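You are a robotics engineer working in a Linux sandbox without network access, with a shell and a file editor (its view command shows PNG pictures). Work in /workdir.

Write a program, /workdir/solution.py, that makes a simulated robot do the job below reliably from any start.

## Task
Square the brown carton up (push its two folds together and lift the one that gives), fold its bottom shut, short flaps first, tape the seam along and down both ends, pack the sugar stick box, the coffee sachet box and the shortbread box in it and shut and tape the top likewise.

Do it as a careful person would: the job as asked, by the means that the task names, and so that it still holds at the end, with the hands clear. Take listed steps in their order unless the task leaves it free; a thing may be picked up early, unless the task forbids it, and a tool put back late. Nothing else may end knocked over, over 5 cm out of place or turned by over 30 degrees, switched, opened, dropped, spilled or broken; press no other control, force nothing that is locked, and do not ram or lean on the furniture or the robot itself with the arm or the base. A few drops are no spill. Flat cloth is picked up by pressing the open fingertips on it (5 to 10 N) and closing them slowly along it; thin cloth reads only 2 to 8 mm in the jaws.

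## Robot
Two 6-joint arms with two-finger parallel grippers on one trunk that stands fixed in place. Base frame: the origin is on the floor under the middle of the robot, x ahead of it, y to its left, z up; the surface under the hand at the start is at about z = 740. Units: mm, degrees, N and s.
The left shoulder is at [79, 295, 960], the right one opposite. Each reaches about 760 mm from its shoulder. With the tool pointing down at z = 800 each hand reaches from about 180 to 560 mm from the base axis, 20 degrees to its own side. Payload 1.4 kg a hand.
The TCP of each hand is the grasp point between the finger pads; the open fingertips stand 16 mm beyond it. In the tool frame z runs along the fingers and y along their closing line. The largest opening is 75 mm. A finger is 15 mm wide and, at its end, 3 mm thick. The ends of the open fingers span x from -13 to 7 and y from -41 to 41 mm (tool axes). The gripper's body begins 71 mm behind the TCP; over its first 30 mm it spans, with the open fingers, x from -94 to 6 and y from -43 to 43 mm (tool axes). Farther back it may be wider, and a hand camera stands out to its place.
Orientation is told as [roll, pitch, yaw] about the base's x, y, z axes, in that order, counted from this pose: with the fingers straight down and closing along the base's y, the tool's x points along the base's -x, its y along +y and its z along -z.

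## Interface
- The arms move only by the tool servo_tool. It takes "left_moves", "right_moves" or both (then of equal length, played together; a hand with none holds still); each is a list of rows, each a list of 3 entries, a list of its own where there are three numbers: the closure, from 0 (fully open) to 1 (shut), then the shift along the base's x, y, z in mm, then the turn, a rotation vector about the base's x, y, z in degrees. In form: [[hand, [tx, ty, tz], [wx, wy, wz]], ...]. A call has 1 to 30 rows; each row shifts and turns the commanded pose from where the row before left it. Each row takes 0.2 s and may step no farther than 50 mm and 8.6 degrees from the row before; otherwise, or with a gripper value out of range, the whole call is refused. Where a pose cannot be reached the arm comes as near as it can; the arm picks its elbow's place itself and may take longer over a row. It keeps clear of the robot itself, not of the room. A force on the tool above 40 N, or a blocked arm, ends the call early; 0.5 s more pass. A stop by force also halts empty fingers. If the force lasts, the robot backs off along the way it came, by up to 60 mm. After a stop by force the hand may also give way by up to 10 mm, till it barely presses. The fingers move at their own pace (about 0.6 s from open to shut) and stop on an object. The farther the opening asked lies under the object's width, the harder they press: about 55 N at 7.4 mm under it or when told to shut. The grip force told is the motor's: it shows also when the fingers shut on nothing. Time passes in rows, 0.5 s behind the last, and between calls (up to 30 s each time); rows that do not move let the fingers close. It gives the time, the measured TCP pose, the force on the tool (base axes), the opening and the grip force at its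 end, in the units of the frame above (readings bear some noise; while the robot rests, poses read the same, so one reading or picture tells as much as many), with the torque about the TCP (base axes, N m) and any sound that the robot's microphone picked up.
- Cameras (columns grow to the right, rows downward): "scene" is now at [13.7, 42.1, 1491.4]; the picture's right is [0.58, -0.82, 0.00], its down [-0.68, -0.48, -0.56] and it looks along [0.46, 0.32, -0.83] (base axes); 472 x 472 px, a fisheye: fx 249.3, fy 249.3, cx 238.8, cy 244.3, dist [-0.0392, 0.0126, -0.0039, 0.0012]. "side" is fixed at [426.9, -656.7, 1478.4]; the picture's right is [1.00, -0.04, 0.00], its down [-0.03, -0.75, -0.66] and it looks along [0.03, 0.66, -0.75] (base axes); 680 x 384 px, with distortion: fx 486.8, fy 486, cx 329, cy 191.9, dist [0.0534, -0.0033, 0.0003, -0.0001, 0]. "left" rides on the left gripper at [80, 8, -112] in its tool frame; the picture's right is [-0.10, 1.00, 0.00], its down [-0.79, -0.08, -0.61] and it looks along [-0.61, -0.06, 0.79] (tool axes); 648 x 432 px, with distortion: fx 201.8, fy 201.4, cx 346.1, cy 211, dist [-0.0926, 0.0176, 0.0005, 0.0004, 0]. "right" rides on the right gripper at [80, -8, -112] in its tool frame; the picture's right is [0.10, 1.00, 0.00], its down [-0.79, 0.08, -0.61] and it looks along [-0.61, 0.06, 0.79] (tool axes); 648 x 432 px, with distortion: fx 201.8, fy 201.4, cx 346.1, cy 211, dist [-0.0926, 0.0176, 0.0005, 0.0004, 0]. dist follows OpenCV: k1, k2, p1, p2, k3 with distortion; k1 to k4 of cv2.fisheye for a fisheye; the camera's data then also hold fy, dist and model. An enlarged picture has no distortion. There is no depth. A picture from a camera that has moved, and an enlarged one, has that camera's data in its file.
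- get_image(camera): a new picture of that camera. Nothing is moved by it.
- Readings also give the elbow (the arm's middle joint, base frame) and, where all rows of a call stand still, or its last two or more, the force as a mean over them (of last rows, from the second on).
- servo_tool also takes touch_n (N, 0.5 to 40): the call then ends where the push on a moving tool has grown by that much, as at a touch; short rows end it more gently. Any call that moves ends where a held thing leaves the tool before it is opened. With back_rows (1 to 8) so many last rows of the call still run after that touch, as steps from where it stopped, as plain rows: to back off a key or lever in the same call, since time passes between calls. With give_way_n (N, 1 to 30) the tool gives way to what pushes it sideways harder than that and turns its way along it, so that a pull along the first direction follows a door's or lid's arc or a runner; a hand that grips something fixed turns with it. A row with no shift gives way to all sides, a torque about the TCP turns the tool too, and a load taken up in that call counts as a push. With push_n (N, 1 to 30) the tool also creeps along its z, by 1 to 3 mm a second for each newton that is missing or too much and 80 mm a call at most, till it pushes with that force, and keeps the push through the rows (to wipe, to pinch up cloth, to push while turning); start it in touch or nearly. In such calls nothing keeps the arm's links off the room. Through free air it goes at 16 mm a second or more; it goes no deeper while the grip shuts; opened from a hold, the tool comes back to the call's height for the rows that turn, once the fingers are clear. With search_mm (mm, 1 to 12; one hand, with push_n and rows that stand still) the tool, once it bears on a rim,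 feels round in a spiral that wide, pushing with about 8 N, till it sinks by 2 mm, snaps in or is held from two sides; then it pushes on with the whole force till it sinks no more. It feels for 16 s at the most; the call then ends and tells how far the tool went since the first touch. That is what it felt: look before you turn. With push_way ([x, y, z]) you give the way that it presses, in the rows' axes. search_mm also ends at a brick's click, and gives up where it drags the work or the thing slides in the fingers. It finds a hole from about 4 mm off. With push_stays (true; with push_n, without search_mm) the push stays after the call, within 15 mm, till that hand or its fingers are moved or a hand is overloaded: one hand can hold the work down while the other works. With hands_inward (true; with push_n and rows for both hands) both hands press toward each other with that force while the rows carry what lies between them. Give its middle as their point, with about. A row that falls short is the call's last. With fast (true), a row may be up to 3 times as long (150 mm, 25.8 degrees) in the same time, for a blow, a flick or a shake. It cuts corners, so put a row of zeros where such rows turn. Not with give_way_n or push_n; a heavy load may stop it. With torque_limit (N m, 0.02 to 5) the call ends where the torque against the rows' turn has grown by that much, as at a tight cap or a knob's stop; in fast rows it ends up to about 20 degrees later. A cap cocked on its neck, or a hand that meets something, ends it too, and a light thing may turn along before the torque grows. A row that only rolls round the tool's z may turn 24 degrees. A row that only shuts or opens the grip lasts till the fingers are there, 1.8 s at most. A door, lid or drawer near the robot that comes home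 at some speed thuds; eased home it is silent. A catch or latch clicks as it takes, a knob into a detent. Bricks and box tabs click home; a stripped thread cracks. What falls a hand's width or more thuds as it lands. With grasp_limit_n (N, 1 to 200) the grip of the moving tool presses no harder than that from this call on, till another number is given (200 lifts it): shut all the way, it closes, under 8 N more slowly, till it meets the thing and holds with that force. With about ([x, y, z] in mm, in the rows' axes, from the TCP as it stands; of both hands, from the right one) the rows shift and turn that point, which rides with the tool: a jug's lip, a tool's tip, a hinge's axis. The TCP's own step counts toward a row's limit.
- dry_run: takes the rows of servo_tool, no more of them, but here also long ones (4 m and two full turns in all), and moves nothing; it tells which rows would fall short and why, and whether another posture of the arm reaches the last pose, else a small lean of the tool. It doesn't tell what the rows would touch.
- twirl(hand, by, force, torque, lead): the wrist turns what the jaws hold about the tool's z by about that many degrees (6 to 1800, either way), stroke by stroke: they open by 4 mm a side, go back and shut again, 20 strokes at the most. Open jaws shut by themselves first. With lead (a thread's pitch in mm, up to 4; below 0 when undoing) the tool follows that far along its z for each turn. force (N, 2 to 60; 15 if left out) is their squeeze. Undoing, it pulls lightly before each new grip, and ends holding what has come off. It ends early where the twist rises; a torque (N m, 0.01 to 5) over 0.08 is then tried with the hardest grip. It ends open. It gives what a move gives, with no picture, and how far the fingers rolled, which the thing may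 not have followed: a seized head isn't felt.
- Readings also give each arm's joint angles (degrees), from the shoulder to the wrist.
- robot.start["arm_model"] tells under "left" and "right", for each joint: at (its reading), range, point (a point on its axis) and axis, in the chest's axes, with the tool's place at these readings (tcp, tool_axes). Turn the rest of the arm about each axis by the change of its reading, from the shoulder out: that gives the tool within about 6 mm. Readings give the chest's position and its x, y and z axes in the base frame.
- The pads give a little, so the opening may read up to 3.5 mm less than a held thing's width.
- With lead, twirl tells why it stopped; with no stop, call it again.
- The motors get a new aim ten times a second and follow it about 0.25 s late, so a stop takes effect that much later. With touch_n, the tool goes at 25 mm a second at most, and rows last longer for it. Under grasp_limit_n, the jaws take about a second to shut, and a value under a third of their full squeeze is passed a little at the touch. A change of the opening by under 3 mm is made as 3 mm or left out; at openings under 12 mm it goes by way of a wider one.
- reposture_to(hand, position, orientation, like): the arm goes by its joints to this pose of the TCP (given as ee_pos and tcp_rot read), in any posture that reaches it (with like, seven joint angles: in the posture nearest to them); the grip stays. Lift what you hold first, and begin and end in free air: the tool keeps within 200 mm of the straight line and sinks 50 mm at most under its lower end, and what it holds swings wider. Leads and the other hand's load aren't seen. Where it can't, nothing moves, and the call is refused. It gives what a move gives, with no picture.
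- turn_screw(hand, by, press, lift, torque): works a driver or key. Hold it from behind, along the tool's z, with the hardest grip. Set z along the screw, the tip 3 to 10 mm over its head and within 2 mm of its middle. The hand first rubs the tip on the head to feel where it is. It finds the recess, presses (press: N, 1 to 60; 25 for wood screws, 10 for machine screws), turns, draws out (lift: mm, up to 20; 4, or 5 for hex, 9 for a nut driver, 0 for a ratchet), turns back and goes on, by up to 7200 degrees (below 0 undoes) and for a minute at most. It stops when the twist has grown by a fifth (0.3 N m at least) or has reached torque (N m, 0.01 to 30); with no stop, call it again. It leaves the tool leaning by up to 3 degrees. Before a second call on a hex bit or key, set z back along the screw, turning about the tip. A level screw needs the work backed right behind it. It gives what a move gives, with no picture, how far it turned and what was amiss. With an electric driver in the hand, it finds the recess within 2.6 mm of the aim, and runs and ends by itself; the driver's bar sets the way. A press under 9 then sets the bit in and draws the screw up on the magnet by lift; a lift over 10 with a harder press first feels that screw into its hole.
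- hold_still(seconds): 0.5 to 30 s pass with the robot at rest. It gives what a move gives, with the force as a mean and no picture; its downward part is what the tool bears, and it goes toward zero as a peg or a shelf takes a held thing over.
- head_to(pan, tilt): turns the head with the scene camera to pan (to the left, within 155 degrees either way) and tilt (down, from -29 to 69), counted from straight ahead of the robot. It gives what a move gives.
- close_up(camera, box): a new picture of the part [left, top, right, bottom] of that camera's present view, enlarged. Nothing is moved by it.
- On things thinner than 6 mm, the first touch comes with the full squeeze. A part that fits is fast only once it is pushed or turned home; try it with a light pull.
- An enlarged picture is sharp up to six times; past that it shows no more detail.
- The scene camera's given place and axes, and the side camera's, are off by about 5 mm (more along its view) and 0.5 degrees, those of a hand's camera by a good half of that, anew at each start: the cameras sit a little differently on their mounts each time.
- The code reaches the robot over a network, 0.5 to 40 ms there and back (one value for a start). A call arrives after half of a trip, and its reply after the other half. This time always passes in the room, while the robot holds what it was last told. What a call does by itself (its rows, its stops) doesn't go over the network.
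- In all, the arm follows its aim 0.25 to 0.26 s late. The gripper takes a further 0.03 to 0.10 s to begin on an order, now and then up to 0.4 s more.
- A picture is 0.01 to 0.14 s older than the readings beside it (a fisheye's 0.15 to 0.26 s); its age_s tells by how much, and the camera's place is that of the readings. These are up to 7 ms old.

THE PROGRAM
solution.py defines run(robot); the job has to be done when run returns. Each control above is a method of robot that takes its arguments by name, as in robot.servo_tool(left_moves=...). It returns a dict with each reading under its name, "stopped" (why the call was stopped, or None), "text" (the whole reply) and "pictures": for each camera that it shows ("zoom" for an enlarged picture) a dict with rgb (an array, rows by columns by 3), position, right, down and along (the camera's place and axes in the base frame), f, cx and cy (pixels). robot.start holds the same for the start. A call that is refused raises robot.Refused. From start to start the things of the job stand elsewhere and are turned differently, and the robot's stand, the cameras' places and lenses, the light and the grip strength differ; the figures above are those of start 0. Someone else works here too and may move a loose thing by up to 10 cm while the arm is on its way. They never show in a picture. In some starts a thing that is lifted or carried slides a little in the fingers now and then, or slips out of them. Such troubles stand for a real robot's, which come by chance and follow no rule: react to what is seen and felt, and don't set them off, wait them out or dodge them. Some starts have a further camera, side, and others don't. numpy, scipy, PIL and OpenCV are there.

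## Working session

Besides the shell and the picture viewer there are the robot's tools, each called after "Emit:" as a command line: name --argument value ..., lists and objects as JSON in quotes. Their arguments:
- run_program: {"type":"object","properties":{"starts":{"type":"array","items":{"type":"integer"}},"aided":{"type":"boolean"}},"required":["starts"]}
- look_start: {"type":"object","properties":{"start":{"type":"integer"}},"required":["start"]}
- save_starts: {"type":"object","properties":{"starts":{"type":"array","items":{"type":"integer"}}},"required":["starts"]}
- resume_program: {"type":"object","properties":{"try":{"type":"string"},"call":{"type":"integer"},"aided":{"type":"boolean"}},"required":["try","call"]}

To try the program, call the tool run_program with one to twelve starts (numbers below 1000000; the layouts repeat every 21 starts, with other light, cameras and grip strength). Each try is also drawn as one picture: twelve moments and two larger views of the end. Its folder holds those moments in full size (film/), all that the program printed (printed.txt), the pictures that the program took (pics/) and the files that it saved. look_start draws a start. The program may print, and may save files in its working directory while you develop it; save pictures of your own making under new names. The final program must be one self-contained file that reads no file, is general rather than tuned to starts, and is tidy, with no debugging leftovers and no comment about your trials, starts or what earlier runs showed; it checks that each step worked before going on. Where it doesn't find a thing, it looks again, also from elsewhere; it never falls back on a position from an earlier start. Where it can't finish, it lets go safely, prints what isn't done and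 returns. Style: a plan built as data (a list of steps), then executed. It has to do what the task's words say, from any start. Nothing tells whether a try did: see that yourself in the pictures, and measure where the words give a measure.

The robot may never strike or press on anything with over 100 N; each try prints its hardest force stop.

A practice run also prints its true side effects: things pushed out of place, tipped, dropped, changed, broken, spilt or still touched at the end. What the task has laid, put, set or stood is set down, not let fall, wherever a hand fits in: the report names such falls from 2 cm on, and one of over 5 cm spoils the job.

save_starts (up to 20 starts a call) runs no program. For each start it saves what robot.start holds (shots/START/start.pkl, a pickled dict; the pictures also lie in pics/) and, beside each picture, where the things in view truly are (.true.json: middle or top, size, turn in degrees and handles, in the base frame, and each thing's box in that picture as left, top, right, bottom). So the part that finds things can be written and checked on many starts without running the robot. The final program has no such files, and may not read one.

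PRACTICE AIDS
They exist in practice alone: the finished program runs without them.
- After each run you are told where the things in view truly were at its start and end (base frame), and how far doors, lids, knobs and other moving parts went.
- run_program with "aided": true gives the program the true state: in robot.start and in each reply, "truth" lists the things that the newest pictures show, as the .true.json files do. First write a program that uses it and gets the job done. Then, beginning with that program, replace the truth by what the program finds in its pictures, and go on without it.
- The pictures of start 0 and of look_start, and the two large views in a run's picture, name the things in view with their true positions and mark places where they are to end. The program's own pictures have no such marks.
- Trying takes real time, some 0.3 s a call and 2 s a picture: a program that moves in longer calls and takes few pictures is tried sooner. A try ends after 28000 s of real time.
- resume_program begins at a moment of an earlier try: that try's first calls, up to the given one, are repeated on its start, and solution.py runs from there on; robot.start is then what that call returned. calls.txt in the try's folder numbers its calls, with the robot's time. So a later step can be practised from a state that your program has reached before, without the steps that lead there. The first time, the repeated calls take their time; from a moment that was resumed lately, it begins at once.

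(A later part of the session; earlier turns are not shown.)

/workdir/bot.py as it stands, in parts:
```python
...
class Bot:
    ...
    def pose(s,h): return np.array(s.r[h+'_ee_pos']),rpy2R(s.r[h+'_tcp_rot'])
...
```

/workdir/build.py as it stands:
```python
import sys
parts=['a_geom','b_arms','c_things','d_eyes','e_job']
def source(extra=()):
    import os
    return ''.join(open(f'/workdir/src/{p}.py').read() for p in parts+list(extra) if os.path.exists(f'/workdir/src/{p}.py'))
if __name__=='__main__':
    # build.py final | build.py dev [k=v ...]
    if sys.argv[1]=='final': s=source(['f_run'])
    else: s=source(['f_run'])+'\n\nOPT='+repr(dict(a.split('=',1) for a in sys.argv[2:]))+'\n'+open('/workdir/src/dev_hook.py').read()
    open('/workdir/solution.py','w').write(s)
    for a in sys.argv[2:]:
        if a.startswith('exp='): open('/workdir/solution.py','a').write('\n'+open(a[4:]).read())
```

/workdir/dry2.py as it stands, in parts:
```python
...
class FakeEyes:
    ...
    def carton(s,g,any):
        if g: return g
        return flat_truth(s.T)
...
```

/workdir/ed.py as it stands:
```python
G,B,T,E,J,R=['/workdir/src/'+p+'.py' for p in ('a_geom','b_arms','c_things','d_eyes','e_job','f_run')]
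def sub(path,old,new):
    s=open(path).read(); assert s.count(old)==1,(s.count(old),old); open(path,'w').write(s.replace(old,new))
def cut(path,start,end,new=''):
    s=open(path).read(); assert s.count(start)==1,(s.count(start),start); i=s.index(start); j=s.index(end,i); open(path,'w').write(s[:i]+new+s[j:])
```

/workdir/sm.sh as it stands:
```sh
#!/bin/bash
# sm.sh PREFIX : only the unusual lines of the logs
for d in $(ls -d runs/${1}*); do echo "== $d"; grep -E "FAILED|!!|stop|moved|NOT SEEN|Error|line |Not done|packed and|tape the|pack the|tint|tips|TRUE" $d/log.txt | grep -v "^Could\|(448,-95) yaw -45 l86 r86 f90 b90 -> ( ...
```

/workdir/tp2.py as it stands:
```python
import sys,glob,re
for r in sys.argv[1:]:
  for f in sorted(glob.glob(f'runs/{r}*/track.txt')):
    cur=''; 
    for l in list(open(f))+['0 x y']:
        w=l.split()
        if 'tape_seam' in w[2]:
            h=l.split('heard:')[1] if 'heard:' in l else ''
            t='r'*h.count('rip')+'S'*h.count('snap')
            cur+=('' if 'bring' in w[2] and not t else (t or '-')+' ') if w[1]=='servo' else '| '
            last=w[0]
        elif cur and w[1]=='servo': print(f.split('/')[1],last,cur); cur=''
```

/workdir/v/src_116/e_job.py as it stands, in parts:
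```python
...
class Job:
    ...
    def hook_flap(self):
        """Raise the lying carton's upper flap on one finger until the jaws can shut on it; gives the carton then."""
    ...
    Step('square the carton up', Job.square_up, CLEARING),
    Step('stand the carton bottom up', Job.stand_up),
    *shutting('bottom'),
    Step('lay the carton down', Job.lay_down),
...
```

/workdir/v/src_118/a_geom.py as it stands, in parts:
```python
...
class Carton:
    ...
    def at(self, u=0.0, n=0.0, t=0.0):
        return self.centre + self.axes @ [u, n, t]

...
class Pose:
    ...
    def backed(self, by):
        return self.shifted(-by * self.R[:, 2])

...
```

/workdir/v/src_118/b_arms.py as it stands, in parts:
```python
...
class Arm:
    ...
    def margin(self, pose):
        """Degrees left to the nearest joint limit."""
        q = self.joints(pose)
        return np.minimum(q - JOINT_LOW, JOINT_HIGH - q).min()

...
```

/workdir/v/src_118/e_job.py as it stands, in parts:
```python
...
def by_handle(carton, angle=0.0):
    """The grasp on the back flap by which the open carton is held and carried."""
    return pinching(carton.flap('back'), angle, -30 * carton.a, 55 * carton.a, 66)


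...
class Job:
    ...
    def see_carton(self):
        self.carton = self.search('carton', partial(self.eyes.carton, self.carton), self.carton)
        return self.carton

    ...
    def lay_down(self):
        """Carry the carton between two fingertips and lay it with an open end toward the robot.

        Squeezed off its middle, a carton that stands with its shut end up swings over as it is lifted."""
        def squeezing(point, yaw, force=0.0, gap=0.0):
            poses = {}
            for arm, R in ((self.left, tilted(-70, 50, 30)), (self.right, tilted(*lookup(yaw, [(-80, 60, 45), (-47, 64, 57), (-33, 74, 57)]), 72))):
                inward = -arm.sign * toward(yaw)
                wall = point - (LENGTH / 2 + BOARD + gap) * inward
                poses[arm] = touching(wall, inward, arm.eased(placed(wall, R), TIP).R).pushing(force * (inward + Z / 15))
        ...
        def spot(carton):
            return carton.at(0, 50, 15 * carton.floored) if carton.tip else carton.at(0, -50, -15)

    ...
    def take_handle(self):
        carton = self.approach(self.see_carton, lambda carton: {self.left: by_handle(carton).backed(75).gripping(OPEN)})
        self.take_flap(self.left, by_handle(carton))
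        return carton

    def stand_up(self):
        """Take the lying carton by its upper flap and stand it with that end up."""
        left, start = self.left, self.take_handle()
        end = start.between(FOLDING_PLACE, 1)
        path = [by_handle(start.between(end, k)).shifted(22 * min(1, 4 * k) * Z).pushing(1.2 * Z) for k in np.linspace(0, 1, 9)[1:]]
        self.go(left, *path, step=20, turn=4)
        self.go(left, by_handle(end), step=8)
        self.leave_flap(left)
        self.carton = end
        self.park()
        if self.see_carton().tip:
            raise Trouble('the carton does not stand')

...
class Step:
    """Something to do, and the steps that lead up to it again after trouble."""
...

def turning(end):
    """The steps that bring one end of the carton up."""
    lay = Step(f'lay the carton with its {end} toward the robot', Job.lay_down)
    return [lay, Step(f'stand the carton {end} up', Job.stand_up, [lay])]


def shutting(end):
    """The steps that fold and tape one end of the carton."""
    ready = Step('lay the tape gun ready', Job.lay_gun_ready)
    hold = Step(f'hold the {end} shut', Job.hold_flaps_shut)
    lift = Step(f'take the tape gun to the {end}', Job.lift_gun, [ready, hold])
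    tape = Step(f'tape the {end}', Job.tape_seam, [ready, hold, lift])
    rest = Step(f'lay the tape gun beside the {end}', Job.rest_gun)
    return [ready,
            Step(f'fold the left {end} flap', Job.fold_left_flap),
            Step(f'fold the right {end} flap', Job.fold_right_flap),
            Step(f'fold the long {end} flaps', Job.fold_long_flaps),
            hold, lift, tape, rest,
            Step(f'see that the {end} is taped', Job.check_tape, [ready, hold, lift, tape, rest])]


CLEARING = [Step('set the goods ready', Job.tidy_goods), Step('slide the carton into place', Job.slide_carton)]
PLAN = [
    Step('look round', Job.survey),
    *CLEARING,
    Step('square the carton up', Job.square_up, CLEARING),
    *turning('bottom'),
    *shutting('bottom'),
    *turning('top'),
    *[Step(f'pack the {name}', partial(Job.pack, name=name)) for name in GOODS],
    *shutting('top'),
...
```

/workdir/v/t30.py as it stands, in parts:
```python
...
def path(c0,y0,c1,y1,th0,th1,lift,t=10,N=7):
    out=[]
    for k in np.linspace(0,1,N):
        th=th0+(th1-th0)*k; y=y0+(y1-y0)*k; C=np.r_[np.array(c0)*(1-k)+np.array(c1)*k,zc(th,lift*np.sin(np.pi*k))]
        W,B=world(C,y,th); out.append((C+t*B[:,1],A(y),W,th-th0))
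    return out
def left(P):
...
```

```bash
cd /workdir; grep -n "def hook_flap" -A32 v/src_116/e_job.py; grep -n "def stand_up" -A22 v/src_116/e_job.py;  grep -n "def lay_down" -A32 v/src_116/e_job.py
```

```text
506:    def hook_flap(self):
507-        """Raise the lying carton's upper flap on one finger until the jaws can shut on it; gives the carton then."""
508-        left, hooked = self.left, 20.0 if self.carton.floored else 35.0
509-
510-        def tipped(carton, by):
511-            """The carton tipped about its far edge, and drawn a little nearer."""
512-            c, s = cos_sin(by)
513-            shift = np.cross(Z, carton.a) * (carton.foot * (1 - c) + (WIDTH / 2 + BOARD) * s - by / 2)
514-            return replace(carton, tip=90 - by).standing_at(carton.centre + shift)
515-
516-        def under(carton, by):
517-            R = by_handle(tipped(carton, hooked)).R
518-            return Pose(by_handle(tipped(carton, by)).p + np.interp(by, (0, hooked), (-12, JAWS / 2 - 4)) * R[:, 1], R, OPEN)
519-
520-        carton = self.approach(self.see_carton, lambda carton: {left: under(carton, 0).backed(75)})
521-        self.go(left, under(carton, 0).backed(70), *[under(carton, by) for by in np.linspace(0, hooked, 5)], step=14)
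522-        pose = by_handle(tipped(carton, hooked))
523-        self.shut_on_flap(left, *[pose.shifted((1 - k) * (JAWS / 2 - 4) * pose.R[:, 1]).gripping(k) for k in np.linspace(.15, 1, 7)])
524-        return tipped(carton, hooked)
525-
526-    def take_handle(self):
527-        carton = self.approach(self.see_carton, lambda carton: {self.left: by_handle(carton).backed(75).gripping(OPEN)})
528-        self.take_flap(self.left, by_handle(carton))
529-        return carton
530-
531-    def stand_up(self):
532-        """Take the lying carton by its upper flap and stand it with that end up."""
533-        left, pose = self.left, by_handle(self.see_carton())
534-        start = self.take_handle() if min(left.margin(pose), left.margin(pose.backed(75))) > 4 else self.hook_flap()
535-        end = start.between(FOLDING_PLACE, 1)
536-        path = [by_handle(start.between(end, k)).shifted(22 * min(1, 4 * k) * Z).pushing(1.2 * Z) for k in np.linspace(0, 1, 9)[1:]]
537-        self.go(left, *path, step=20, turn=4)
538-        self.go(left, by_handle(end), step=8)
531:    def stand_up(self):
532-        """Take the lying carton by its upper flap and stand it with that end up."""
533-        left, pose = self.left, by_handle(self.see_carton())
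534-        start = self.take_handle() if min(left.margin(pose), left.margin(pose.backed(75))) > 4 else self.hook_flap()
535-        end = start.between(FOLDING_PLACE, 1)
536-        path = [by_handle(start.between(end, k)).shifted(22 * min(1, 4 * k) * Z).pushing(1.2 * Z) for k in np.linspace(0, 1, 9)[1:]]
537-        self.go(left, *path, step=20, turn=4)
538-        self.go(left, by_handle(end), step=8)
539-        self.leave_flap(left)
540-        self.carton = end
541-        self.park()
542-        if self.see_carton().tip:
543-            raise Trouble('the carton does not stand')
544-
545-    def move_gun(self, goal):
546-        """Carry the gun low over the table to another place, unless it is there."""
547-        right, end = self.right, gun_grasp(goal, FROM_BEHIND)
548-        for _ in range(3):
549-            if close_to(gun_grasp(self.see_gun(), FROM_BEHIND), end, 22, 12):
550-                return
551-            gun = self.approach(self.see_gun, lambda gun: {right: gun_grasp(gun, FROM_BEHIND).backed(80).gripping(OPEN)})
552-            self.gun_home = self.gun_home or gun
553-            self.take_gun(gun, FROM_BEHIND)
761:    def lay_down(self):
762-        """Squeeze the taped carton by its ends and tip it over backward, its open end toward the robot."""
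763-        left, right = self.left, self.right
764-
765-        def squeezing(carton, back, height, force=0.0, gap=0.0):
766-            point = carton.at(0, back - 50) * [1, 1, 0] + (TABLE + height) * Z
767-            axes = {left: tilted(carton.yaw - 42, 62, 30), right: tilted(carton.yaw + 112, 60, 75)}
768-            return {arm: touching(point + arm.sign * (LENGTH / 2 + BOARD + gap) * carton.a, -arm.sign * carton.a, R)
769-                    .pushing(force * (Z / 15 - arm.sign * carton.a)) for arm, R in axes.items()}
770-
771-        def follow(stages, step):
772-            self.together([squeezing(carton.between(TIPPING_PLACE, share), *stage) for share, *stage in stages], step=step)
773-
774-        if self.see_carton().floored:
775-            return
776-        carton = self.approach(self.see_carton, lambda carton: squeezing(carton, 0, 122, 0, 40))
777-        follow([(0, 0, 122, 0, 4), (0, 0, 122, 10)], 8)
778-        follow([(0, 5, 175, 10), (.3, 15, 200, 10), (1, 25, 200, 10), (1, 35, 185, 10), (1, 60, 135, 10)], 6)
779-        follow([(1, 60, 138), (1, 60, 148, 0, 40)], 8)
780-        self.carton = carton.between(TIPPING_PLACE, 1)
781-        self.park()
782-        if not self.see_carton().floored:
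783-            raise Trouble('the carton has not tipped over')
784-
785-
786-# ---------------------------------------------------------------- the plan
787-
788-@dataclass(eq=False)
789-class Step:
790-    """Something to do, and the steps that lead up to it again after trouble."""
791-    name: str
792-    action: Callable
793-    lead_up: list = field(default_factory=list)
```

```bash
cd /workdir; cat > v/ed1.py <<'EOF'
import sys; sys.path.insert(0,'/workdir')
from ed import *
old=open('/workdir/v/src_116/e_job.py').read()
hook=old[old.index('    def hook_flap(self):'):old.index('    def take_handle(self):')]
sub(J,'    def take_handle(self):',hook+'    def take_handle(self):')
sub(J,"""        left, start = self.left, self.take_handle()
""","""        left, pose = self.left, by_handle(self.see_carton())
        start = self.take_handle() if min(left.margin(pose), left.margin(pose.backed(75))) > 4 else self.hook_flap()
""")
sub(J,"carton.at(0, 50, 15 * carton.floored) if","carton.at(0, 50, 15) if")
sub(J,'''"""Carry the carton between two fingertips and lay it with an open end toward the robot.''','''"""Carry the taped carton between two fingertips and lay it with its open end toward the robot.''')
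cut(J,'def turning(end):','def shutting(end):')
sub(J,"""    *turning('bottom'),
""","""    Step('stand the carton bottom up', Job.stand_up),
""")
sub(J,"""    *turning('top'),
""","""    TIPPING,
    Step('stand the carton top up', Job.stand_up, [TIPPING]),
""")
sub(J,"PLAN = [\n","TIPPING = Step('tip the carton over', Job.lay_down)\nPLAN = [\n")
EOF
python3 v/ed1.py; python3 dry2.py 99 1 | cut -c1-170 | tail -60; python3 build.py dev v=lay_down
```

```text
1 look round t=10
1 set the goods ready t=10
1 slide the carton into place t=28
    square_up:1360 err(111, 'right') 
    square_up:1360 err(125, 'right') 
    square_up:1360 err(125, 'right') 
    raise_fold:1375<square_up:1384 err(102, 'right') 
1 square the carton up t=101
1 stand the carton bottom up t=133
1 lay the tape gun ready t=147
    push_flap:1111<fold_left_flap:1526 gap(33, 'rail', 'wrist') 
    push_flap:1111<fold_left_flap:1526 gap(24, 'rail', 'wrist') 
    push_flap:1111<fold_left_flap:1526 gap(20, 'rail', 'wrist') 
    push_flap:1111<fold_left_flap:1526 gap(29, 'rail', 'wrist') 
1 fold the left bottom flap t=212
1 fold the right bottom flap t=273
1 fold the long bottom flaps t=310
   tips 1.9 2.8
1 hold the bottom shut t=329
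1 take the tape gun to the bottom t=363
1 tape the bottom t=427
1 lay the tape gun beside the bottom t=447
1 see that the bottom is taped t=447
1 tip the carton over t=482
1 stand the carton top up t=510
1 pack the sugar stick box t=545
1 pack the coffee sachet box t=581
1 pack the shortbread box t=616
1 lay the tape gun ready t=616
    push_flap:1111<fold_left_flap:1526 gap(30, 'rail', 'wrist') 
    push_flap:1111<fold_left_flap:1526 gap(19, 'rail', 'wrist') 
    push_flap:1111<fold_left_flap:1526 gap(18, 'rail', 'wrist') 
    push_flap:1111<fold_left_flap:1526 gap(26, 'rail', 'wrist') 
1 fold the left top flap t=678
1 fold the right top flap t=738
1 fold the long top flaps t=775
   tips 1.9 2.8
1 hold the top shut t=795
1 take the tape gun to the top t=827
1 tape the top t=891
1 lay the tape gun beside the top t=910
1 see that the top is taped t=910
1 put the tape gun back t=924
```

Emit:
run_program --starts '[1,3,5,7,8,9]' --aided true

```text
start 1: the program ran to its end; ended at 1020 s after 466 calls; force stops 0; side effects: none; picture: runs/119_start1/film.png
truly, at the start (base frame, mm): brown carton middle [471.0, -60.0, 742.0], turned -88.0 degrees; sugar stick box middle [330.0, 179.0, 758.0], turned 31.0 degrees; brown carton inside top [427.0, -62.0, 828.0], turned -88.0 degrees; coffee sachet box middle [462.0, 197.0, 760.0], turned -97.0 degrees; shortbread box middle [582.0, 190.0, 757.0], turned 12.0 degrees; brown carton left bottom flap middle [380.0, -29.0, 749.0], turned to 0.0 degrees (shut 90.0, open 0.0); brown carton front bottom flap middle [377.0, -64.0, 742.0], turned to 0.0 degrees (shut 90.0, open 0.0); brown carton back bottom flap middle [384.0, -234.0, 752.0], turned to 0.0 degrees (shut 90.0, open 0.0); brown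 carton left wall middle [470.0, -25.0, 749.0], turned to 2.0 degrees (shut 90.0, open 0.0); brown carton right bottom flap middle [390.0, -269.0, 745.0], turned to -0.0 degrees (shut 90.0, open 0.0); brown carton back wall middle [478.0, -230.0, 752.0], turned to 178.0 degrees (shut 90.0, open 0.0); brown carton left top flap middle [559.0, -21.0, 749.0], turned to 0.0 degrees (shut 90.0, open 0.0); brown carton right wall middle [480.0, -265.0, 745.0], turned to 2.0 degrees (shut 90.0, open 0.0); brown carton front top flap middle [565.0, -56.0, 742.0], turned to 0.0 degrees (shut 90.0, open 0.0); brown carton back top flap middle [572.0, -226.0, 752.0], turned to 0.0 degrees (shut 90.0, open 0.0); brown carton right top flap middle [570.0, -261.0, 745.0], turned to -0.0 degrees (shut 90.0, open 0.0)
truly, at the end (base frame, mm): brown carton middle [490.0, -8.0, 792.0], turned -34.0 degrees; sugar stick box middle [502.0, -82.0, 765.0], turned -33.0 degrees; brown carton inside top [441.0, -80.0, 748.0], turned -34.0 degrees; coffee sachet box middle [455.0, -136.0, 767.0], turned -35.0 degrees; shortbread box middle [464.0, -139.0, 804.0], turned -33.0 degrees; red tape gun middle [590.0, -468.0, 769.0], turned 20.0 degrees; brown carton back wall middle [398.0, -155.0, 792.0], turned to 92.2 degrees (shut 90.0, open 0.0)
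truly, parts that move: brown carton left bottom flap turns from 90 (shut) to 0 (open) degrees: 0 at the start, 0 to 152.4 on the way, 89.7 at the end; brown carton front bottom flap turns from 90 (shut) to 0 (open) degrees: 0 at the start, -2.3 to 90.3 on the way, 90 at the end; brown carton back bottom flap turns from 90 (shut) to 0 (open) degrees: 0 at the start, -1.3 to 90.3 on the way, 90 at the end; brown carton left wall turns from 90 (shut) to 0 (open) degrees: 2 at the start, 2 to 135 on the way, 87.8 at the end; brown carton right bottom flap turns from 90 (shut) to 0 (open) degrees: -0 at the start, -0 to 95.4 on the way, 89.7 at the end; brown carton back wall turns from 90 (shut) to 0 (open) degrees: 178 at the start, 45 to 178 on the way, 92.2 at the end; brown carton left top flap turns from 90 (shut) to 0 (open) degrees: 0 at the start, 0 to 145.7 on the way, 90 at the end; brown carton right wall turns from 90 (shut) to 0 (open) degrees: 2 at the start, 2 to 135 on the way, 87.8 at the end
1 troubles | The carton is packed and taped. | stops 1

start 3: the program ran to its end; ended at 1025 s after 561 calls; force stops 0; side effects: none; picture: runs/119_start3/film.png
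truly, at the start (base frame, mm): brown carton middle [495.0, -15.0, 742.0], turned -90.0 degrees; sugar stick box middle [438.0, 166.0, 758.0], turned 31.0 degrees; brown carton inside top [450.0, -15.0, 828.0], turned -90.0 degrees; coffee sachet box middle [497.0, 315.0, 760.0], turned 73.0 degrees; shortbread box middle [648.0, 229.0, 757.0], turned 134.0 degrees; brown carton back bottom flap middle [401.0, -185.0, 752.0], turned to 0.0 degrees (shut 90.0, open 0.0); brown carton front bottom flap middle [401.0, -15.0, 742.0], turned to 0.0 degrees (shut 90.0, open 0.0); brown carton left bottom flap middle [405.0, 20.0, 749.0], turned to 0.0 degrees (shut 90.0, open 0.0); brown carton right bottom flap middle [405.0, -220.0, 745.0], turned to -0.0 degrees (shut 90.0, open 0.0); brown carton back wall middle [495.0, -185.0, 752.0], turned to 178.0 degrees (shut 90.0, open 0.0); brown carton left wall middle [495.0, 20.0, 749.0], turned to 2.0 degrees (shut 90.0, open 0.0); brown carton right wall middle [495.0, -220.0, 745.0], turned to 2.0 degrees (shut 90.0, open 0.0); brown carton back top flap middle [589.0, -185.0, 752.0], turned to 0.0 degrees (shut 90.0, open 0.0); brown carton front top flap middle [589.0, -15.0, 742.0], turned to 0.0 degrees (shut 90.0, open 0.0); brown carton left top flap middle [585.0, 20.0, 749.0], turned to 0.0 degrees (shut 90.0, open 0.0); brown carton right top flap middle [585.0, -220.0, 745.0], turned to -0.0 degrees (shut 90.0, open 0.0)
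truly, at the end (base frame, mm): brown carton middle [392.0, -173.0, 876.0], turned -40.0 degrees; sugar stick box middle [436.0, 178.0, 758.0], turned -1.0 degrees; brown carton inside top [448.0, -106.0, 921.0], turned -40.0 degrees; coffee sachet box middle [497.0, 315.0, 760.0], turned 73.0 degrees; shortbread box middle [589.0, 229.0, 757.0], turned -138.0 degrees; red tape gun middle [465.0, -432.0, 769.0], turned 53.0 degrees; brown carton front bottom flap middle [414.0, -146.0, 953.0], turned to 53.4 degrees (shut 90.0, open 0.0); brown carton front top flap middle [393.0, -172.0, 783.0], turned to 1.4 degrees (shut 90.0, open 0.0)
truly, parts that move: brown carton back bottom flap turns from 90 (shut) to 0 (open) degrees: 0 at the start, -2.3 to 90.3 on the way, 52.9 at the end; brown carton front bottom flap turns from 90 (shut) to 0 (open) degrees: 0 at the start, -3.8 to 90.3 on the way, 53.4 at the end; brown carton left bottom flap turns from 90 (shut) to 0 (open) degrees: 0 at the start, 0 to 144 on the way, 88.9 at the end; brown carton right bottom flap turns from 90 (shut) to 0 (open) degrees: -0 at the start, -0 to 90.7 on the way, 88.9 at the end; brown carton back wall turns from 90 (shut) to 0 (open) degrees: 178 at the start, 45 to 178 on the way, 92.1 at the end; brown carton left wall turns from 90 (shut) to 0 (open) degrees: 2 at the start, 2 to 135 on the way, 87.9 at the end; brown carton right wall turns from 90 (shut) to 0 (open) degrees: 2 at the start, 2 to 135 on the way, 87.9 at the end; brown carton back top flap turns from 90 (shut) to 0 (open) degrees: 0 at the start, -0.5 to 2.4 on the way, 1.2 at the end
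5 troubles | Not done: tape the bottom, lay the tape gun beside | stops 0

start 5: the program ran to its end; ended at 193 s after 108 calls; force stops 0; side effects: none; picture: runs/119_start5/film.png
truly, at the start (base frame, mm): brown carton middle [473.0, -170.0, 742.0], turned -81.0 degrees; sugar stick box middle [483.0, 202.0, 758.0], turned -169.0 degrees; brown carton inside top [429.0, -177.0, 828.0], turned -81.0 degrees; coffee sachet box middle [754.0, 114.0, 760.0], turned 80.0 degrees; shortbread box middle [615.0, 42.0, 757.0], turned 88.0 degrees; brown carton left bottom flap middle [379.0, -149.0, 749.0], turned to 0.0 degrees (shut 90.0, open 0.0); brown carton front bottom flap middle [381.0, -184.0, 742.0], turned to 0.0 degrees (shut 90.0, open 0.0); brown carton left wall middle [468.0, -136.0, 749.0], turned to 2.0 degrees (shut 90.0, open 0.0); brown carton back bottom flap middle [406.0, -352.0, 752.0], turned to 0.0 degrees (shut 90.0, open 0.0); brown carton back wall middle [499.0, -338.0, 752.0], turned to 178.0 degrees (shut 90.0, open 0.0); brown carton left top flap middle [557.0, -122.0, 749.0], turned to 0.0 degrees (shut 90.0, open 0.0); brown carton front top flap middle [566.0, -157.0, 742.0], turned to 0.0 degrees (shut 90.0, open 0.0); brown carton back top flap middle [591.0, -325.0, 752.0], turned to 0.0 degrees (shut 90.0, open 0.0)
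truly, at the end (base frame, mm): brown carton middle [473.0, -170.0, 742.0], turned -81.0 degrees; sugar stick box middle [461.0, 227.0, 758.0], turned -179.0 degrees; brown carton inside top [429.0, -177.0, 828.0], turned -81.0 degrees; coffee sachet box middle [590.0, 128.0, 760.0], turned 74.0 degrees; shortbread box middle [516.0, 323.0, 757.0], turned -178.0 degrees; brown carton right bottom flap middle [415.0, -386.0, 745.0], turned to -0.0 degrees (shut 90.0, open 0.0); brown carton back bottom flap middle [406.0, -352.0, 752.0], turned to 0.0 degrees (shut 90.0, open 0.0); brown carton back wall middle [499.0, -338.0, 752.0], turned to 178.0 degrees (shut 90.0, open 0.0); brown carton front bottom flap middle [381.0, -184.0, 742.0], turned to 0.0 degrees (shut 90.0, open 0.0); brown carton back top flap middle [591.0, -325.0, 752.0], turned to 0.0 degrees (shut 90.0, open 0.0); brown carton left bottom flap middle [379.0, -149.0, 749.0], turned to 0.0 degrees (shut 90.0, open 0.0)
truly, parts that move: brown carton left bottom flap turns from 90 (shut) to 0 (open) degrees: 0 at the start, 0 to 0 on the way, 0 at the end; brown carton front bottom flap turns from 90 (shut) to 0 (open) degrees: 0 at the start, 0 to 0 on the way, 0 at the end; brown carton left wall turns from 90 (shut) to 0 (open) degrees: 2 at the start, 2 to 2 on the way, 2 at the end; brown carton back bottom flap turns from 90 (shut) to 0 (open) degrees: 0 at the start, 0 to 0 on the way, 0 at the end; brown carton back wall turns from 90 (shut) to 0 (open) degrees: 178 at the start, 178 to 178 on the way, 178 at the end; brown carton left top flap turns from 90 (shut) to 0 (open) degrees: 0 at the start, 0 to 0 on the way, 0 at the end; brown carton front top flap turns from 90 (shut) to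 0 (open) degrees: 0 at the start, 0 to 0 on the way, 0 at the end; brown carton back top flap turns from 90 (shut) to 0 (open) degrees: 0 at the start, 0 to 0 on the way, 0 at the end
4 troubles | Not done: set the goods ready, slide the carton in | stops 0

start 7: the program ran to its end; ended at 1081 s after 491 calls; force stops 0; side effects: none; picture: runs/119_start7/film.png
truly, at the start (base frame, mm): brown carton middle [467.0, -54.0, 742.0], turned -89.0 degrees; sugar stick box middle [324.0, 317.0, 758.0], turned -13.0 degrees; brown carton inside top [422.0, -55.0, 828.0], turned -89.0 degrees; coffee sachet box middle [484.0, 147.0, 760.0], turned -59.0 degrees; shortbread box middle [641.0, 289.0, 757.0], turned -82.0 degrees; brown carton front bottom flap middle [373.0, -55.0, 742.0], turned to 0.0 degrees (shut 90.0, open 0.0); brown carton left bottom flap middle [376.0, -20.0, 749.0], turned to 0.0 degrees (shut 90.0, open 0.0); brown carton back bottom flap middle [376.0, -225.0, 752.0], turned to 0.0 degrees (shut 90.0, open 0.0); brown carton left wall middle [466.0, -19.0, 749.0], turned to 2.0 degrees (shut 90.0, open 0.0); brown carton back wall middle [470.0, -224.0, 752.0], turned to 178.0 degrees (shut 90.0, open 0.0); brown carton left top flap middle [556.0, -17.0, 749.0], turned to 0.0 degrees (shut 90.0, open 0.0); brown carton front top flap middle [561.0, -52.0, 742.0], turned to 0.0 degrees (shut 90.0, open 0.0); brown carton back top flap middle [564.0, -222.0, 752.0], turned to 0.0 degrees (shut 90.0, open 0.0)
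truly, at the end (base frame, mm): brown carton middle [495.0, -6.0, 792.0], turned -35.0 degrees; sugar stick box middle [500.0, -66.0, 765.0], turned -34.0 degrees; brown carton inside top [445.0, -78.0, 748.0], turned -35.0 degrees; coffee sachet box middle [466.0, -127.0, 767.0], turned -34.0 degrees; shortbread box middle [463.0, -122.0, 804.0], turned -34.0 degrees; red tape gun middle [570.0, -495.0, 769.0], turned -2.0 degrees; brown carton back wall middle [401.0, -152.0, 792.0], turned to 92.2 degrees (shut 90.0, open 0.0); brown carton back top flap middle [425.0, -117.0, 843.0], turned to 90.0 degrees (shut 90.0, open 0.0)
truly, parts that move: brown carton front bottom flap turns from 90 (shut) to 0 (open) degrees: 0 at the start, -0.7 to 90.3 on the way, 90 at the end; brown carton left bottom flap turns from 90 (shut) to 0 (open) degrees: 0 at the start, 0 to 151.7 on the way, 89.7 at the end; brown carton back bottom flap turns from 90 (shut) to 0 (open) degrees: 0 at the start, -4.2 to 90.3 on the way, 90 at the end; brown carton left wall turns from 90 (shut) to 0 (open) degrees: 2 at the start, 2 to 135 on the way, 87.8 at the end; brown carton back wall turns from 90 (shut) to 0 (open) degrees: 178 at the start, 45 to 178 on the way, 92.2 at the end; brown carton left top flap turns from 90 (shut) to 0 (open) degrees: 0 at the start, 0 to 153.5 on the way, 93.4 at the end; brown carton front top flap turns from 90 (shut) to 0 (open) degrees: 0 at the start, -3.5 to 90.3 on the way, 90.2 at the end; brown carton back top flap turns from 90 (shut) to 0 (open) degrees: 0 at the start, -1 to 90.3 on the way, 90 at the end
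0 troubles | The carton is packed and taped. | stops 0

start 8: the program ran to its end; ended at 1099 s after 511 calls; force stops 0; side effects: none; picture: runs/119_start8/film.png
truly, at the start (base frame, mm): brown carton middle [494.0, -222.0, 742.0], turned -95.0 degrees; sugar stick box middle [482.0, 182.0, 758.0], turned 104.0 degrees; brown carton inside top [449.0, -217.0, 828.0], turned -95.0 degrees; coffee sachet box middle [521.0, 38.0, 760.0], turned 155.0 degrees; shortbread box middle [616.0, 170.0, 757.0], turned 24.0 degrees; brown carton left bottom flap middle [408.0, -178.0, 749.0], turned to 0.0 degrees (shut 90.0, open 0.0); brown carton front bottom flap middle [400.0, -213.0, 742.0], turned to 0.0 degrees (shut 90.0, open 0.0); brown carton left wall middle [497.0, -187.0, 749.0], turned to 2.0 degrees (shut 90.0, open 0.0); brown carton back bottom flap middle [384.0, -382.0, 752.0], turned to 0.0 degrees (shut 90.0, open 0.0); brown carton right bottom flap middle [385.0, -417.0, 745.0], turned to -0.0 degrees (shut 90.0, open 0.0); brown carton back wall middle [477.0, -391.0, 752.0], turned to 178.0 degrees (shut 90.0, open 0.0); brown carton left top flap middle [587.0, -195.0, 749.0], turned to 0.0 degrees (shut 90.0, open 0.0); brown carton front top flap middle [587.0, -231.0, 742.0], turned to 0.0 degrees (shut 90.0, open 0.0); brown carton right wall middle [474.0, -426.0, 745.0], turned to 2.0 degrees (shut 90.0, open 0.0); brown carton back top flap middle [571.0, -400.0, 752.0], turned to 0.0 degrees (shut 90.0, open 0.0); brown carton right top flap middle [564.0, -434.0, 745.0], turned to -0.0 degrees (shut 90.0, open 0.0)
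truly, at the end (base frame, mm): brown carton middle [485.0, -17.0, 792.0], turned -36.0 degrees; sugar stick box middle [487.0, -80.0, 765.0], turned 145.0 degrees; brown carton inside top [434.0, -87.0, 748.0], turned -36.0 degrees; coffee sachet box middle [446.0, -142.0, 767.0], turned 145.0 degrees; shortbread box middle [453.0, -140.0, 804.0], turned -35.0 degrees; red tape gun middle [494.0, -624.0, 769.0], turned 16.0 degrees; brown carton back wall middle [388.0, -161.0, 792.0], turned to 92.1 degrees (shut 90.0, open 0.0); brown carton back top flap middle [414.0, -126.0, 843.0], turned to 90.1 degrees (shut 90.0, open 0.0)
truly, parts that move: brown carton left bottom flap turns from 90 (shut) to 0 (open) degrees: 0 at the start, 0 to 146.5 on the way, 89.7 at the end; brown carton front bottom flap turns from 90 (shut) to 0 (open) degrees: 0 at the start, -1.1 to 90.3 on the way, 90 at the end; brown carton left wall turns from 90 (shut) to 0 (open) degrees: 2 at the start, 2 to 135 on the way, 87.9 at the end; brown carton back bottom flap turns from 90 (shut) to 0 (open) degrees: 0 at the start, -2.4 to 90.3 on the way, 90 at the end; brown carton right bottom flap turns from 90 (shut) to 0 (open) degrees: -0 at the start, -0.1 to 99.9 on the way, 89.7 at the end; brown carton back wall turns from 90 (shut) to 0 (open) degrees: 178 at the start, 45 to 178 on the way, 92.1 at the end; brown carton left top flap turns from 90 (shut) to 0 (open) degrees: 0 at the start, 0 to 147 on the way, 90 at the end; brown carton front top flap turns from 90 (shut) to 0 (open) degrees: 0 at the start, -2.7 to 90.3 on the way, 90.3 at the end
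1 troubles | The carton is packed and taped. | stops 0

start 9: the program ran to its end; ended at 1247 s after 586 calls; force stops 0; side effects: none; picture: runs/119_start9/film.png
truly, at the start (base frame, mm): brown carton middle [349.0, -172.0, 742.0], turned -77.0 degrees; sugar stick box middle [351.0, 130.0, 758.0], turned 121.0 degrees; brown carton inside top [305.0, -182.0, 828.0], turned -77.0 degrees; coffee sachet box middle [514.0, 32.0, 760.0], turned 95.0 degrees; shortbread box middle [654.0, 10.0, 757.0], turned -157.0 degrees; brown carton left wall middle [341.0, -138.0, 749.0], turned to 2.0 degrees (shut 90.0, open 0.0); brown carton front bottom flap middle [257.0, -193.0, 742.0], turned to 0.0 degrees (shut 90.0, open 0.0); brown carton left bottom flap middle [253.0, -158.0, 749.0], turned to 0.0 degrees (shut 90.0, open 0.0); brown carton back wall middle [386.0, -338.0, 752.0], turned to 178.0 degrees (shut 90.0, open 0.0); brown carton back bottom flap middle [294.0, -358.0, 752.0], turned to 0.0 degrees (shut 90.0, open 0.0); brown carton front top flap middle [440.0, -152.0, 742.0], turned to 0.0 degrees (shut 90.0, open 0.0); brown carton left top flap middle [429.0, -118.0, 749.0], turned to 0.0 degrees (shut 90.0, open 0.0); brown carton right wall middle [394.0, -372.0, 745.0], turned to 2.0 degrees (shut 90.0, open 0.0); brown carton back top flap middle [478.0, -317.0, 752.0], turned to 0.0 degrees (shut 90.0, open 0.0); brown carton right bottom flap middle [306.0, -392.0, 745.0], turned to -0.0 degrees (shut 90.0, open 0.0); brown carton right top flap middle [481.0, -353.0, 745.0], turned to -0.0 degrees (shut 90.0, open 0.0)
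truly, at the end (base frame, mm): brown carton middle [491.0, -10.0, 792.0], turned -34.0 degrees; sugar stick box middle [494.0, -61.0, 765.0], turned 142.0 degrees; brown carton inside top [443.0, -82.0, 748.0], turned -34.0 degrees; coffee sachet box middle [476.0, -138.0, 766.0], turned 145.0 degrees; shortbread box middle [458.0, -119.0, 803.0], turned 148.0 degrees; red tape gun middle [553.0, -584.0, 769.0], turned 20.0 degrees; brown carton back wall middle [400.0, -158.0, 792.0], turned to 92.3 degrees (shut 90.0, open 0.0); brown carton back top flap middle [424.0, -122.0, 843.0], turned to 90.1 degrees (shut 90.0, open 0.0)
truly, parts that move: brown carton left wall turns from 90 (shut) to 0 (open) degrees: 2 at the start, 2 to 135 on the way, 87.7 at the end; brown carton front bottom flap turns from 90 (shut) to 0 (open) degrees: 0 at the start, -4.8 to 90.3 on the way, 90 at the end; brown carton left bottom flap turns from 90 (shut) to 0 (open) degrees: 0 at the start, 0 to 150.8 on the way, 89.7 at the end; brown carton back wall turns from 90 (shut) to 0 (open) degrees: 178 at the start, 45 to 178 on the way, 92.3 at the end; brown carton back bottom flap turns from 90 (shut) to 0 (open) degrees: 0 at the start, -1.9 to 90.3 on the way, 90 at the end; brown carton front top flap turns from 90 (shut) to 0 (open) degrees: 0 at the start, -2.2 to 90.3 on the way, 90.3 at the end; brown carton left top flap turns from 90 (shut) to 0 (open) degrees: 0 at the start, -7.9 to 170.4 on the way, 92.2 at the end; brown carton right wall turns from 90 (shut) to 0 (open) degrees: 2 at the start, 2 to 135 on the way, 87.7 at the end
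3 troubles | The carton is packed and taped. | stops 2
```

```bash
cd /workdir; ./sm.sh 119; python3 tp2.py 119
```

```text
== runs/119_start1
 tips -1.9 -1.0
11 #203 t=461 tape the bottom: (438,-90) yaw -35 l92 r90 f90 b90 rrrrrrrrrrrrrrrrrr snap
 stop 206 stopped in row 4 (right hand): the held thing left the tool; the commanded pose is now the measured one
 !! 206 ['rest_gun:1688', 'f:1922'] the held thing has left the fingers
FAILED lay the tape gun beside the bottom: the held thing has left the fingers | 206 (438,-90) yaw -35 l92 r90 f90 b90
 tintmin 15
16 #261 t=593 pack the sugar stick box: (444,-84) yaw -43 [48.5 32.2 -27.8] yaw 1 tilt 0 
17 #283 t=636 pack the coffee sachet box: (440,-87) yaw -43 [39.8 -38.1 -25.8] yaw -0 tilt 0 
18 #304 t=675 pack the shortbread box: (439,-88) yaw -42 [49.6 -35.4 11.2] yaw 1 tilt 0 
 tips -1.8 -0.2
25 #448 t=983 tape the top: (444,-82) yaw -34 l90 r90 f90 b90 r snaprrrrrrrrrrrrrrrrrr snapr snap
 tintmin 12
The carton is packed and taped.
== runs/119_start3
 tips 2.0 4.2
FAILED tape the bottom: the tape does not take | 227 (434,-87) yaw -38 l90 r90 f90 b90
 tips 2.1 3.9
 !! 277 ['lift_gun:1639', 'f:1922'] the right hand cannot reach [625 -242 1050]
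FAILED take the tape gun to the bottom: the right hand cannot reach [625 -242 1050] | 277 (435,-92) yaw -39 l90 r90 f90 b90
 tips 2.2 4.1
FAILED tape the bottom: the tape does not take | 365 (438,-92) yaw -39 l90 r90 f90 b90
 tips 2.2 4.0
FAILED tape the bottom: the tape does not take | 455 (442,-99) yaw -39 l90 r90 f90 b90
 tips 2.3 4.0
FAILED tape the bottom: the tape does not take | 549 (446,-103) yaw -40 l90 r90 f90 b90
Not done: tape the bottom, lay the tape gun beside the bottom, see that the bottom is taped, tip the carton over, stand the carton top up, pack the sugar stick box, pack 
== runs/119_start5
FAILED set the goods ready: the left hand has not got the sugar stick box | 19 (486,-254) yaw -81 tip 90 al 2 
 see 28 goods sug moved [40.4 -65.7]
 see 55 goods sho moved [-88.4 65.5]
 see 81 goods cof moved [-161.8 12.1]
FAILED set the goods ready: there is no room for the sugar stick box | 81 (486,-254) yaw -81 tip 90 al 2 
FAILED set the goods ready: there is no room for the sugar stick box | 90 (486,-254) yaw -81 tip 90 al 2 
FAILED set the goods ready: there is no room for the sugar stick box | 99 (486,-254) yaw -81 tip 90 al 2 
Not done: set the goods ready, slide the carton into place, square the carton up, stand the carton bottom up, lay the tape gun ready, fold the left bottom flap, fold the 
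== runs/119_start7
 see 33 goods sho moved [-103.9 50.5]
 tips 6.5 6.6
11 #226 t=506 tape the bottom: (444,-87) yaw -34 l91 r90 f90 b90 rrrrrrrrrrrrrrrrrr snap
 tintmin 14
 see 239 carton (458,-96) yaw -32 l86 r86 f90 b90 TRUE (444,-87) yaw -34 l91 r90 f90 b90
 see 242 carton (467,-102) yaw -32 l86 r86 f90 b90 TRUE (444,-87) yaw -34 l91 r90 f90 b90
16 #295 t=663 pack the sugar stick box: (440,-64) yaw -42 [35.3 40.7 -27.8] yaw 1 tilt 0 
17 #317 t=705 pack the coffee sachet box: (440,-64) yaw -42 [40.3 -28.9 -25.8] yaw 1 tilt 0 
18 #339 t=748 pack the shortbread box: (440,-64) yaw -42 [37.7 -25.9 11.2] yaw 2 tilt 0 
 tips 7.0 7.1
25 #473 t=1042 tape the top: (448,-79) yaw -35 l93 r90 f90 b90 rrrrrrrrrrrrrrrrrr snapr snap
 tintmin 13
The carton is packed and taped.
== runs/119_start8
FAILED set the goods ready: the left hand has not got the shortbread box | 31 (486,-306) yaw -96 tip 90 al 2 
 see 40 goods sho moved [2.1 -61.9]
 tips -2.2 -2.2
11 #261 t=554 tape the bottom: (448,-97) yaw -31 l90 r90 f90 b90 rrrrrrrrrrrrrrrrrr snap
 tintmin 15
 see 293 carton (436,-83) yaw -41 TRUE (442,-83) yaw -43 
 see 314 carton (435,-83) yaw -42 TRUE (442,-83) yaw -43 
16 #315 t=690 pack the sugar stick box: (442,-83) yaw -43 [35.8 34.2 -27.8] yaw 1 tilt 0 
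 see 335 carton (433,-85) yaw -42 TRUE (440,-86) yaw -42 
17 #336 t=726 pack the coffee sachet box: (440,-86) yaw -42 [38.8 -38.4 -25.8] yaw 1 tilt 0 
18 #356 t=766 pack the shortbread box: (440,-86) yaw -42 [43.3 -32.9 11.2] yaw 1 tilt 0 
 see 431 carton (427,-84) yaw -36 l86 r86 f90 b37 TRUE (436,-88) yaw -36 l90 r90 f90 b37
 tips -2.2 -1.2
25 #493 t=1062 tape the top: (436,-89) yaw -36 l90 r90 f90 b90 r snaprrrrrrrrrrrrrrrrrr snapr snap
 tintmin 12
The carton is packed and taped.
== runs/119_start9
FAILED set the goods ready: the left hand has not got the sugar stick box | 18 (368,-255) yaw -77 tip 90 al 2 
 see 27 goods sug moved [7.8 -97.2]
FAILED set the goods ready: the left hand has not got the sugar stick box | 33 (367,-259) yaw -77 tip 90 al 2 
 see 76 goods sho moved [-128.4 95.4]
 tips 5.1 6.3
11 #292 t=628 tape the bottom: (446,-82) yaw -35 l92 r90 f90 b89 rrrrrrrrrrrrrrrrrrr snap
 tintmin 14
16 #346 t=757 pack the sugar stick box: (454,-65) yaw -43 [27.7 42.7 -27.8] yaw -2 tilt 3 
17 #368 t=798 pack the coffee sachet box: (454,-65) yaw -43 [35.7 -26.8 -24.8] yaw -1 tilt 4 
18 #389 t=839 pack the shortbread box: (454,-65) yaw -43 [29.4 -24.5 12.2] yaw -2 tilt 4 
 stop 420 stopped in row 2 (left hand): the arm was blocked; the commanded pose is now the measured one
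 stop 421 stopped in row 25 (left hand): the arm was blocked; the commanded pose is now the measured one
 !! 421 ['push_flap:1111', 'fold_left_flap:1526'] stopped in row 25 (left hand): the arm was blocked; the comm
FAILED fold the left top flap: stopped in row 25 (left hand): the arm was blocked; the commanded pose is now the measured one | 421 (450,-60) yaw -42 l94 r21
 see 431 carton moved (440,-80) yaw -42 l146 r22 -> (316,338) yaw -45 l146 r22 TRUE (324,340) yaw -49 l12 r-11
 see 433 carton (324,339) yaw -46 l146 r22 TRUE (324,340) yaw -49 l12 r-11
 tips -3.2 -2.3
25 #568 t=1209 tape the top: (446,-84) yaw -34 l92 r90 f90 b90 rrrrrrrrrrrrrrrrrr snapr snap
 tintmin 11
The carton is packed and taped.
119_start1 202 - r r r r - - r rr - rrrr - rrr r r r r S - - 
119_start1 447 r rS r r r - - r rr - rrr r rrr r r r r rSS - - 
119_start3 227 - - - - - - - - - - - - - - - 
119_start3 365 - - - - - - - - - - - - - - - 
119_start3 455 - - - - - - - - - - - - - - - 
119_start3 549 - - - - - - - - - - - - - - - 
119_start7 225 - r r r r - - r rr - rrrr - rrr r r r r S - - 
119_start7 472 r - r r r - - r rr - rrrr - rrr r r r r rSS - - 
119_start8 260 - r r r - r - r rr - rrrr - rrr r r r r S - - 
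119_start8 492 r rS r r r - - r rr - rrr r rrr r r r r rSS - - 
119_start9 291 - - - - - - r - r r r rr - r rr - rrrr - rrr - r r r S - - 
119_start9 567 - r r r - r - r rr - rrrr - rrr r r r rrS S - - 
```

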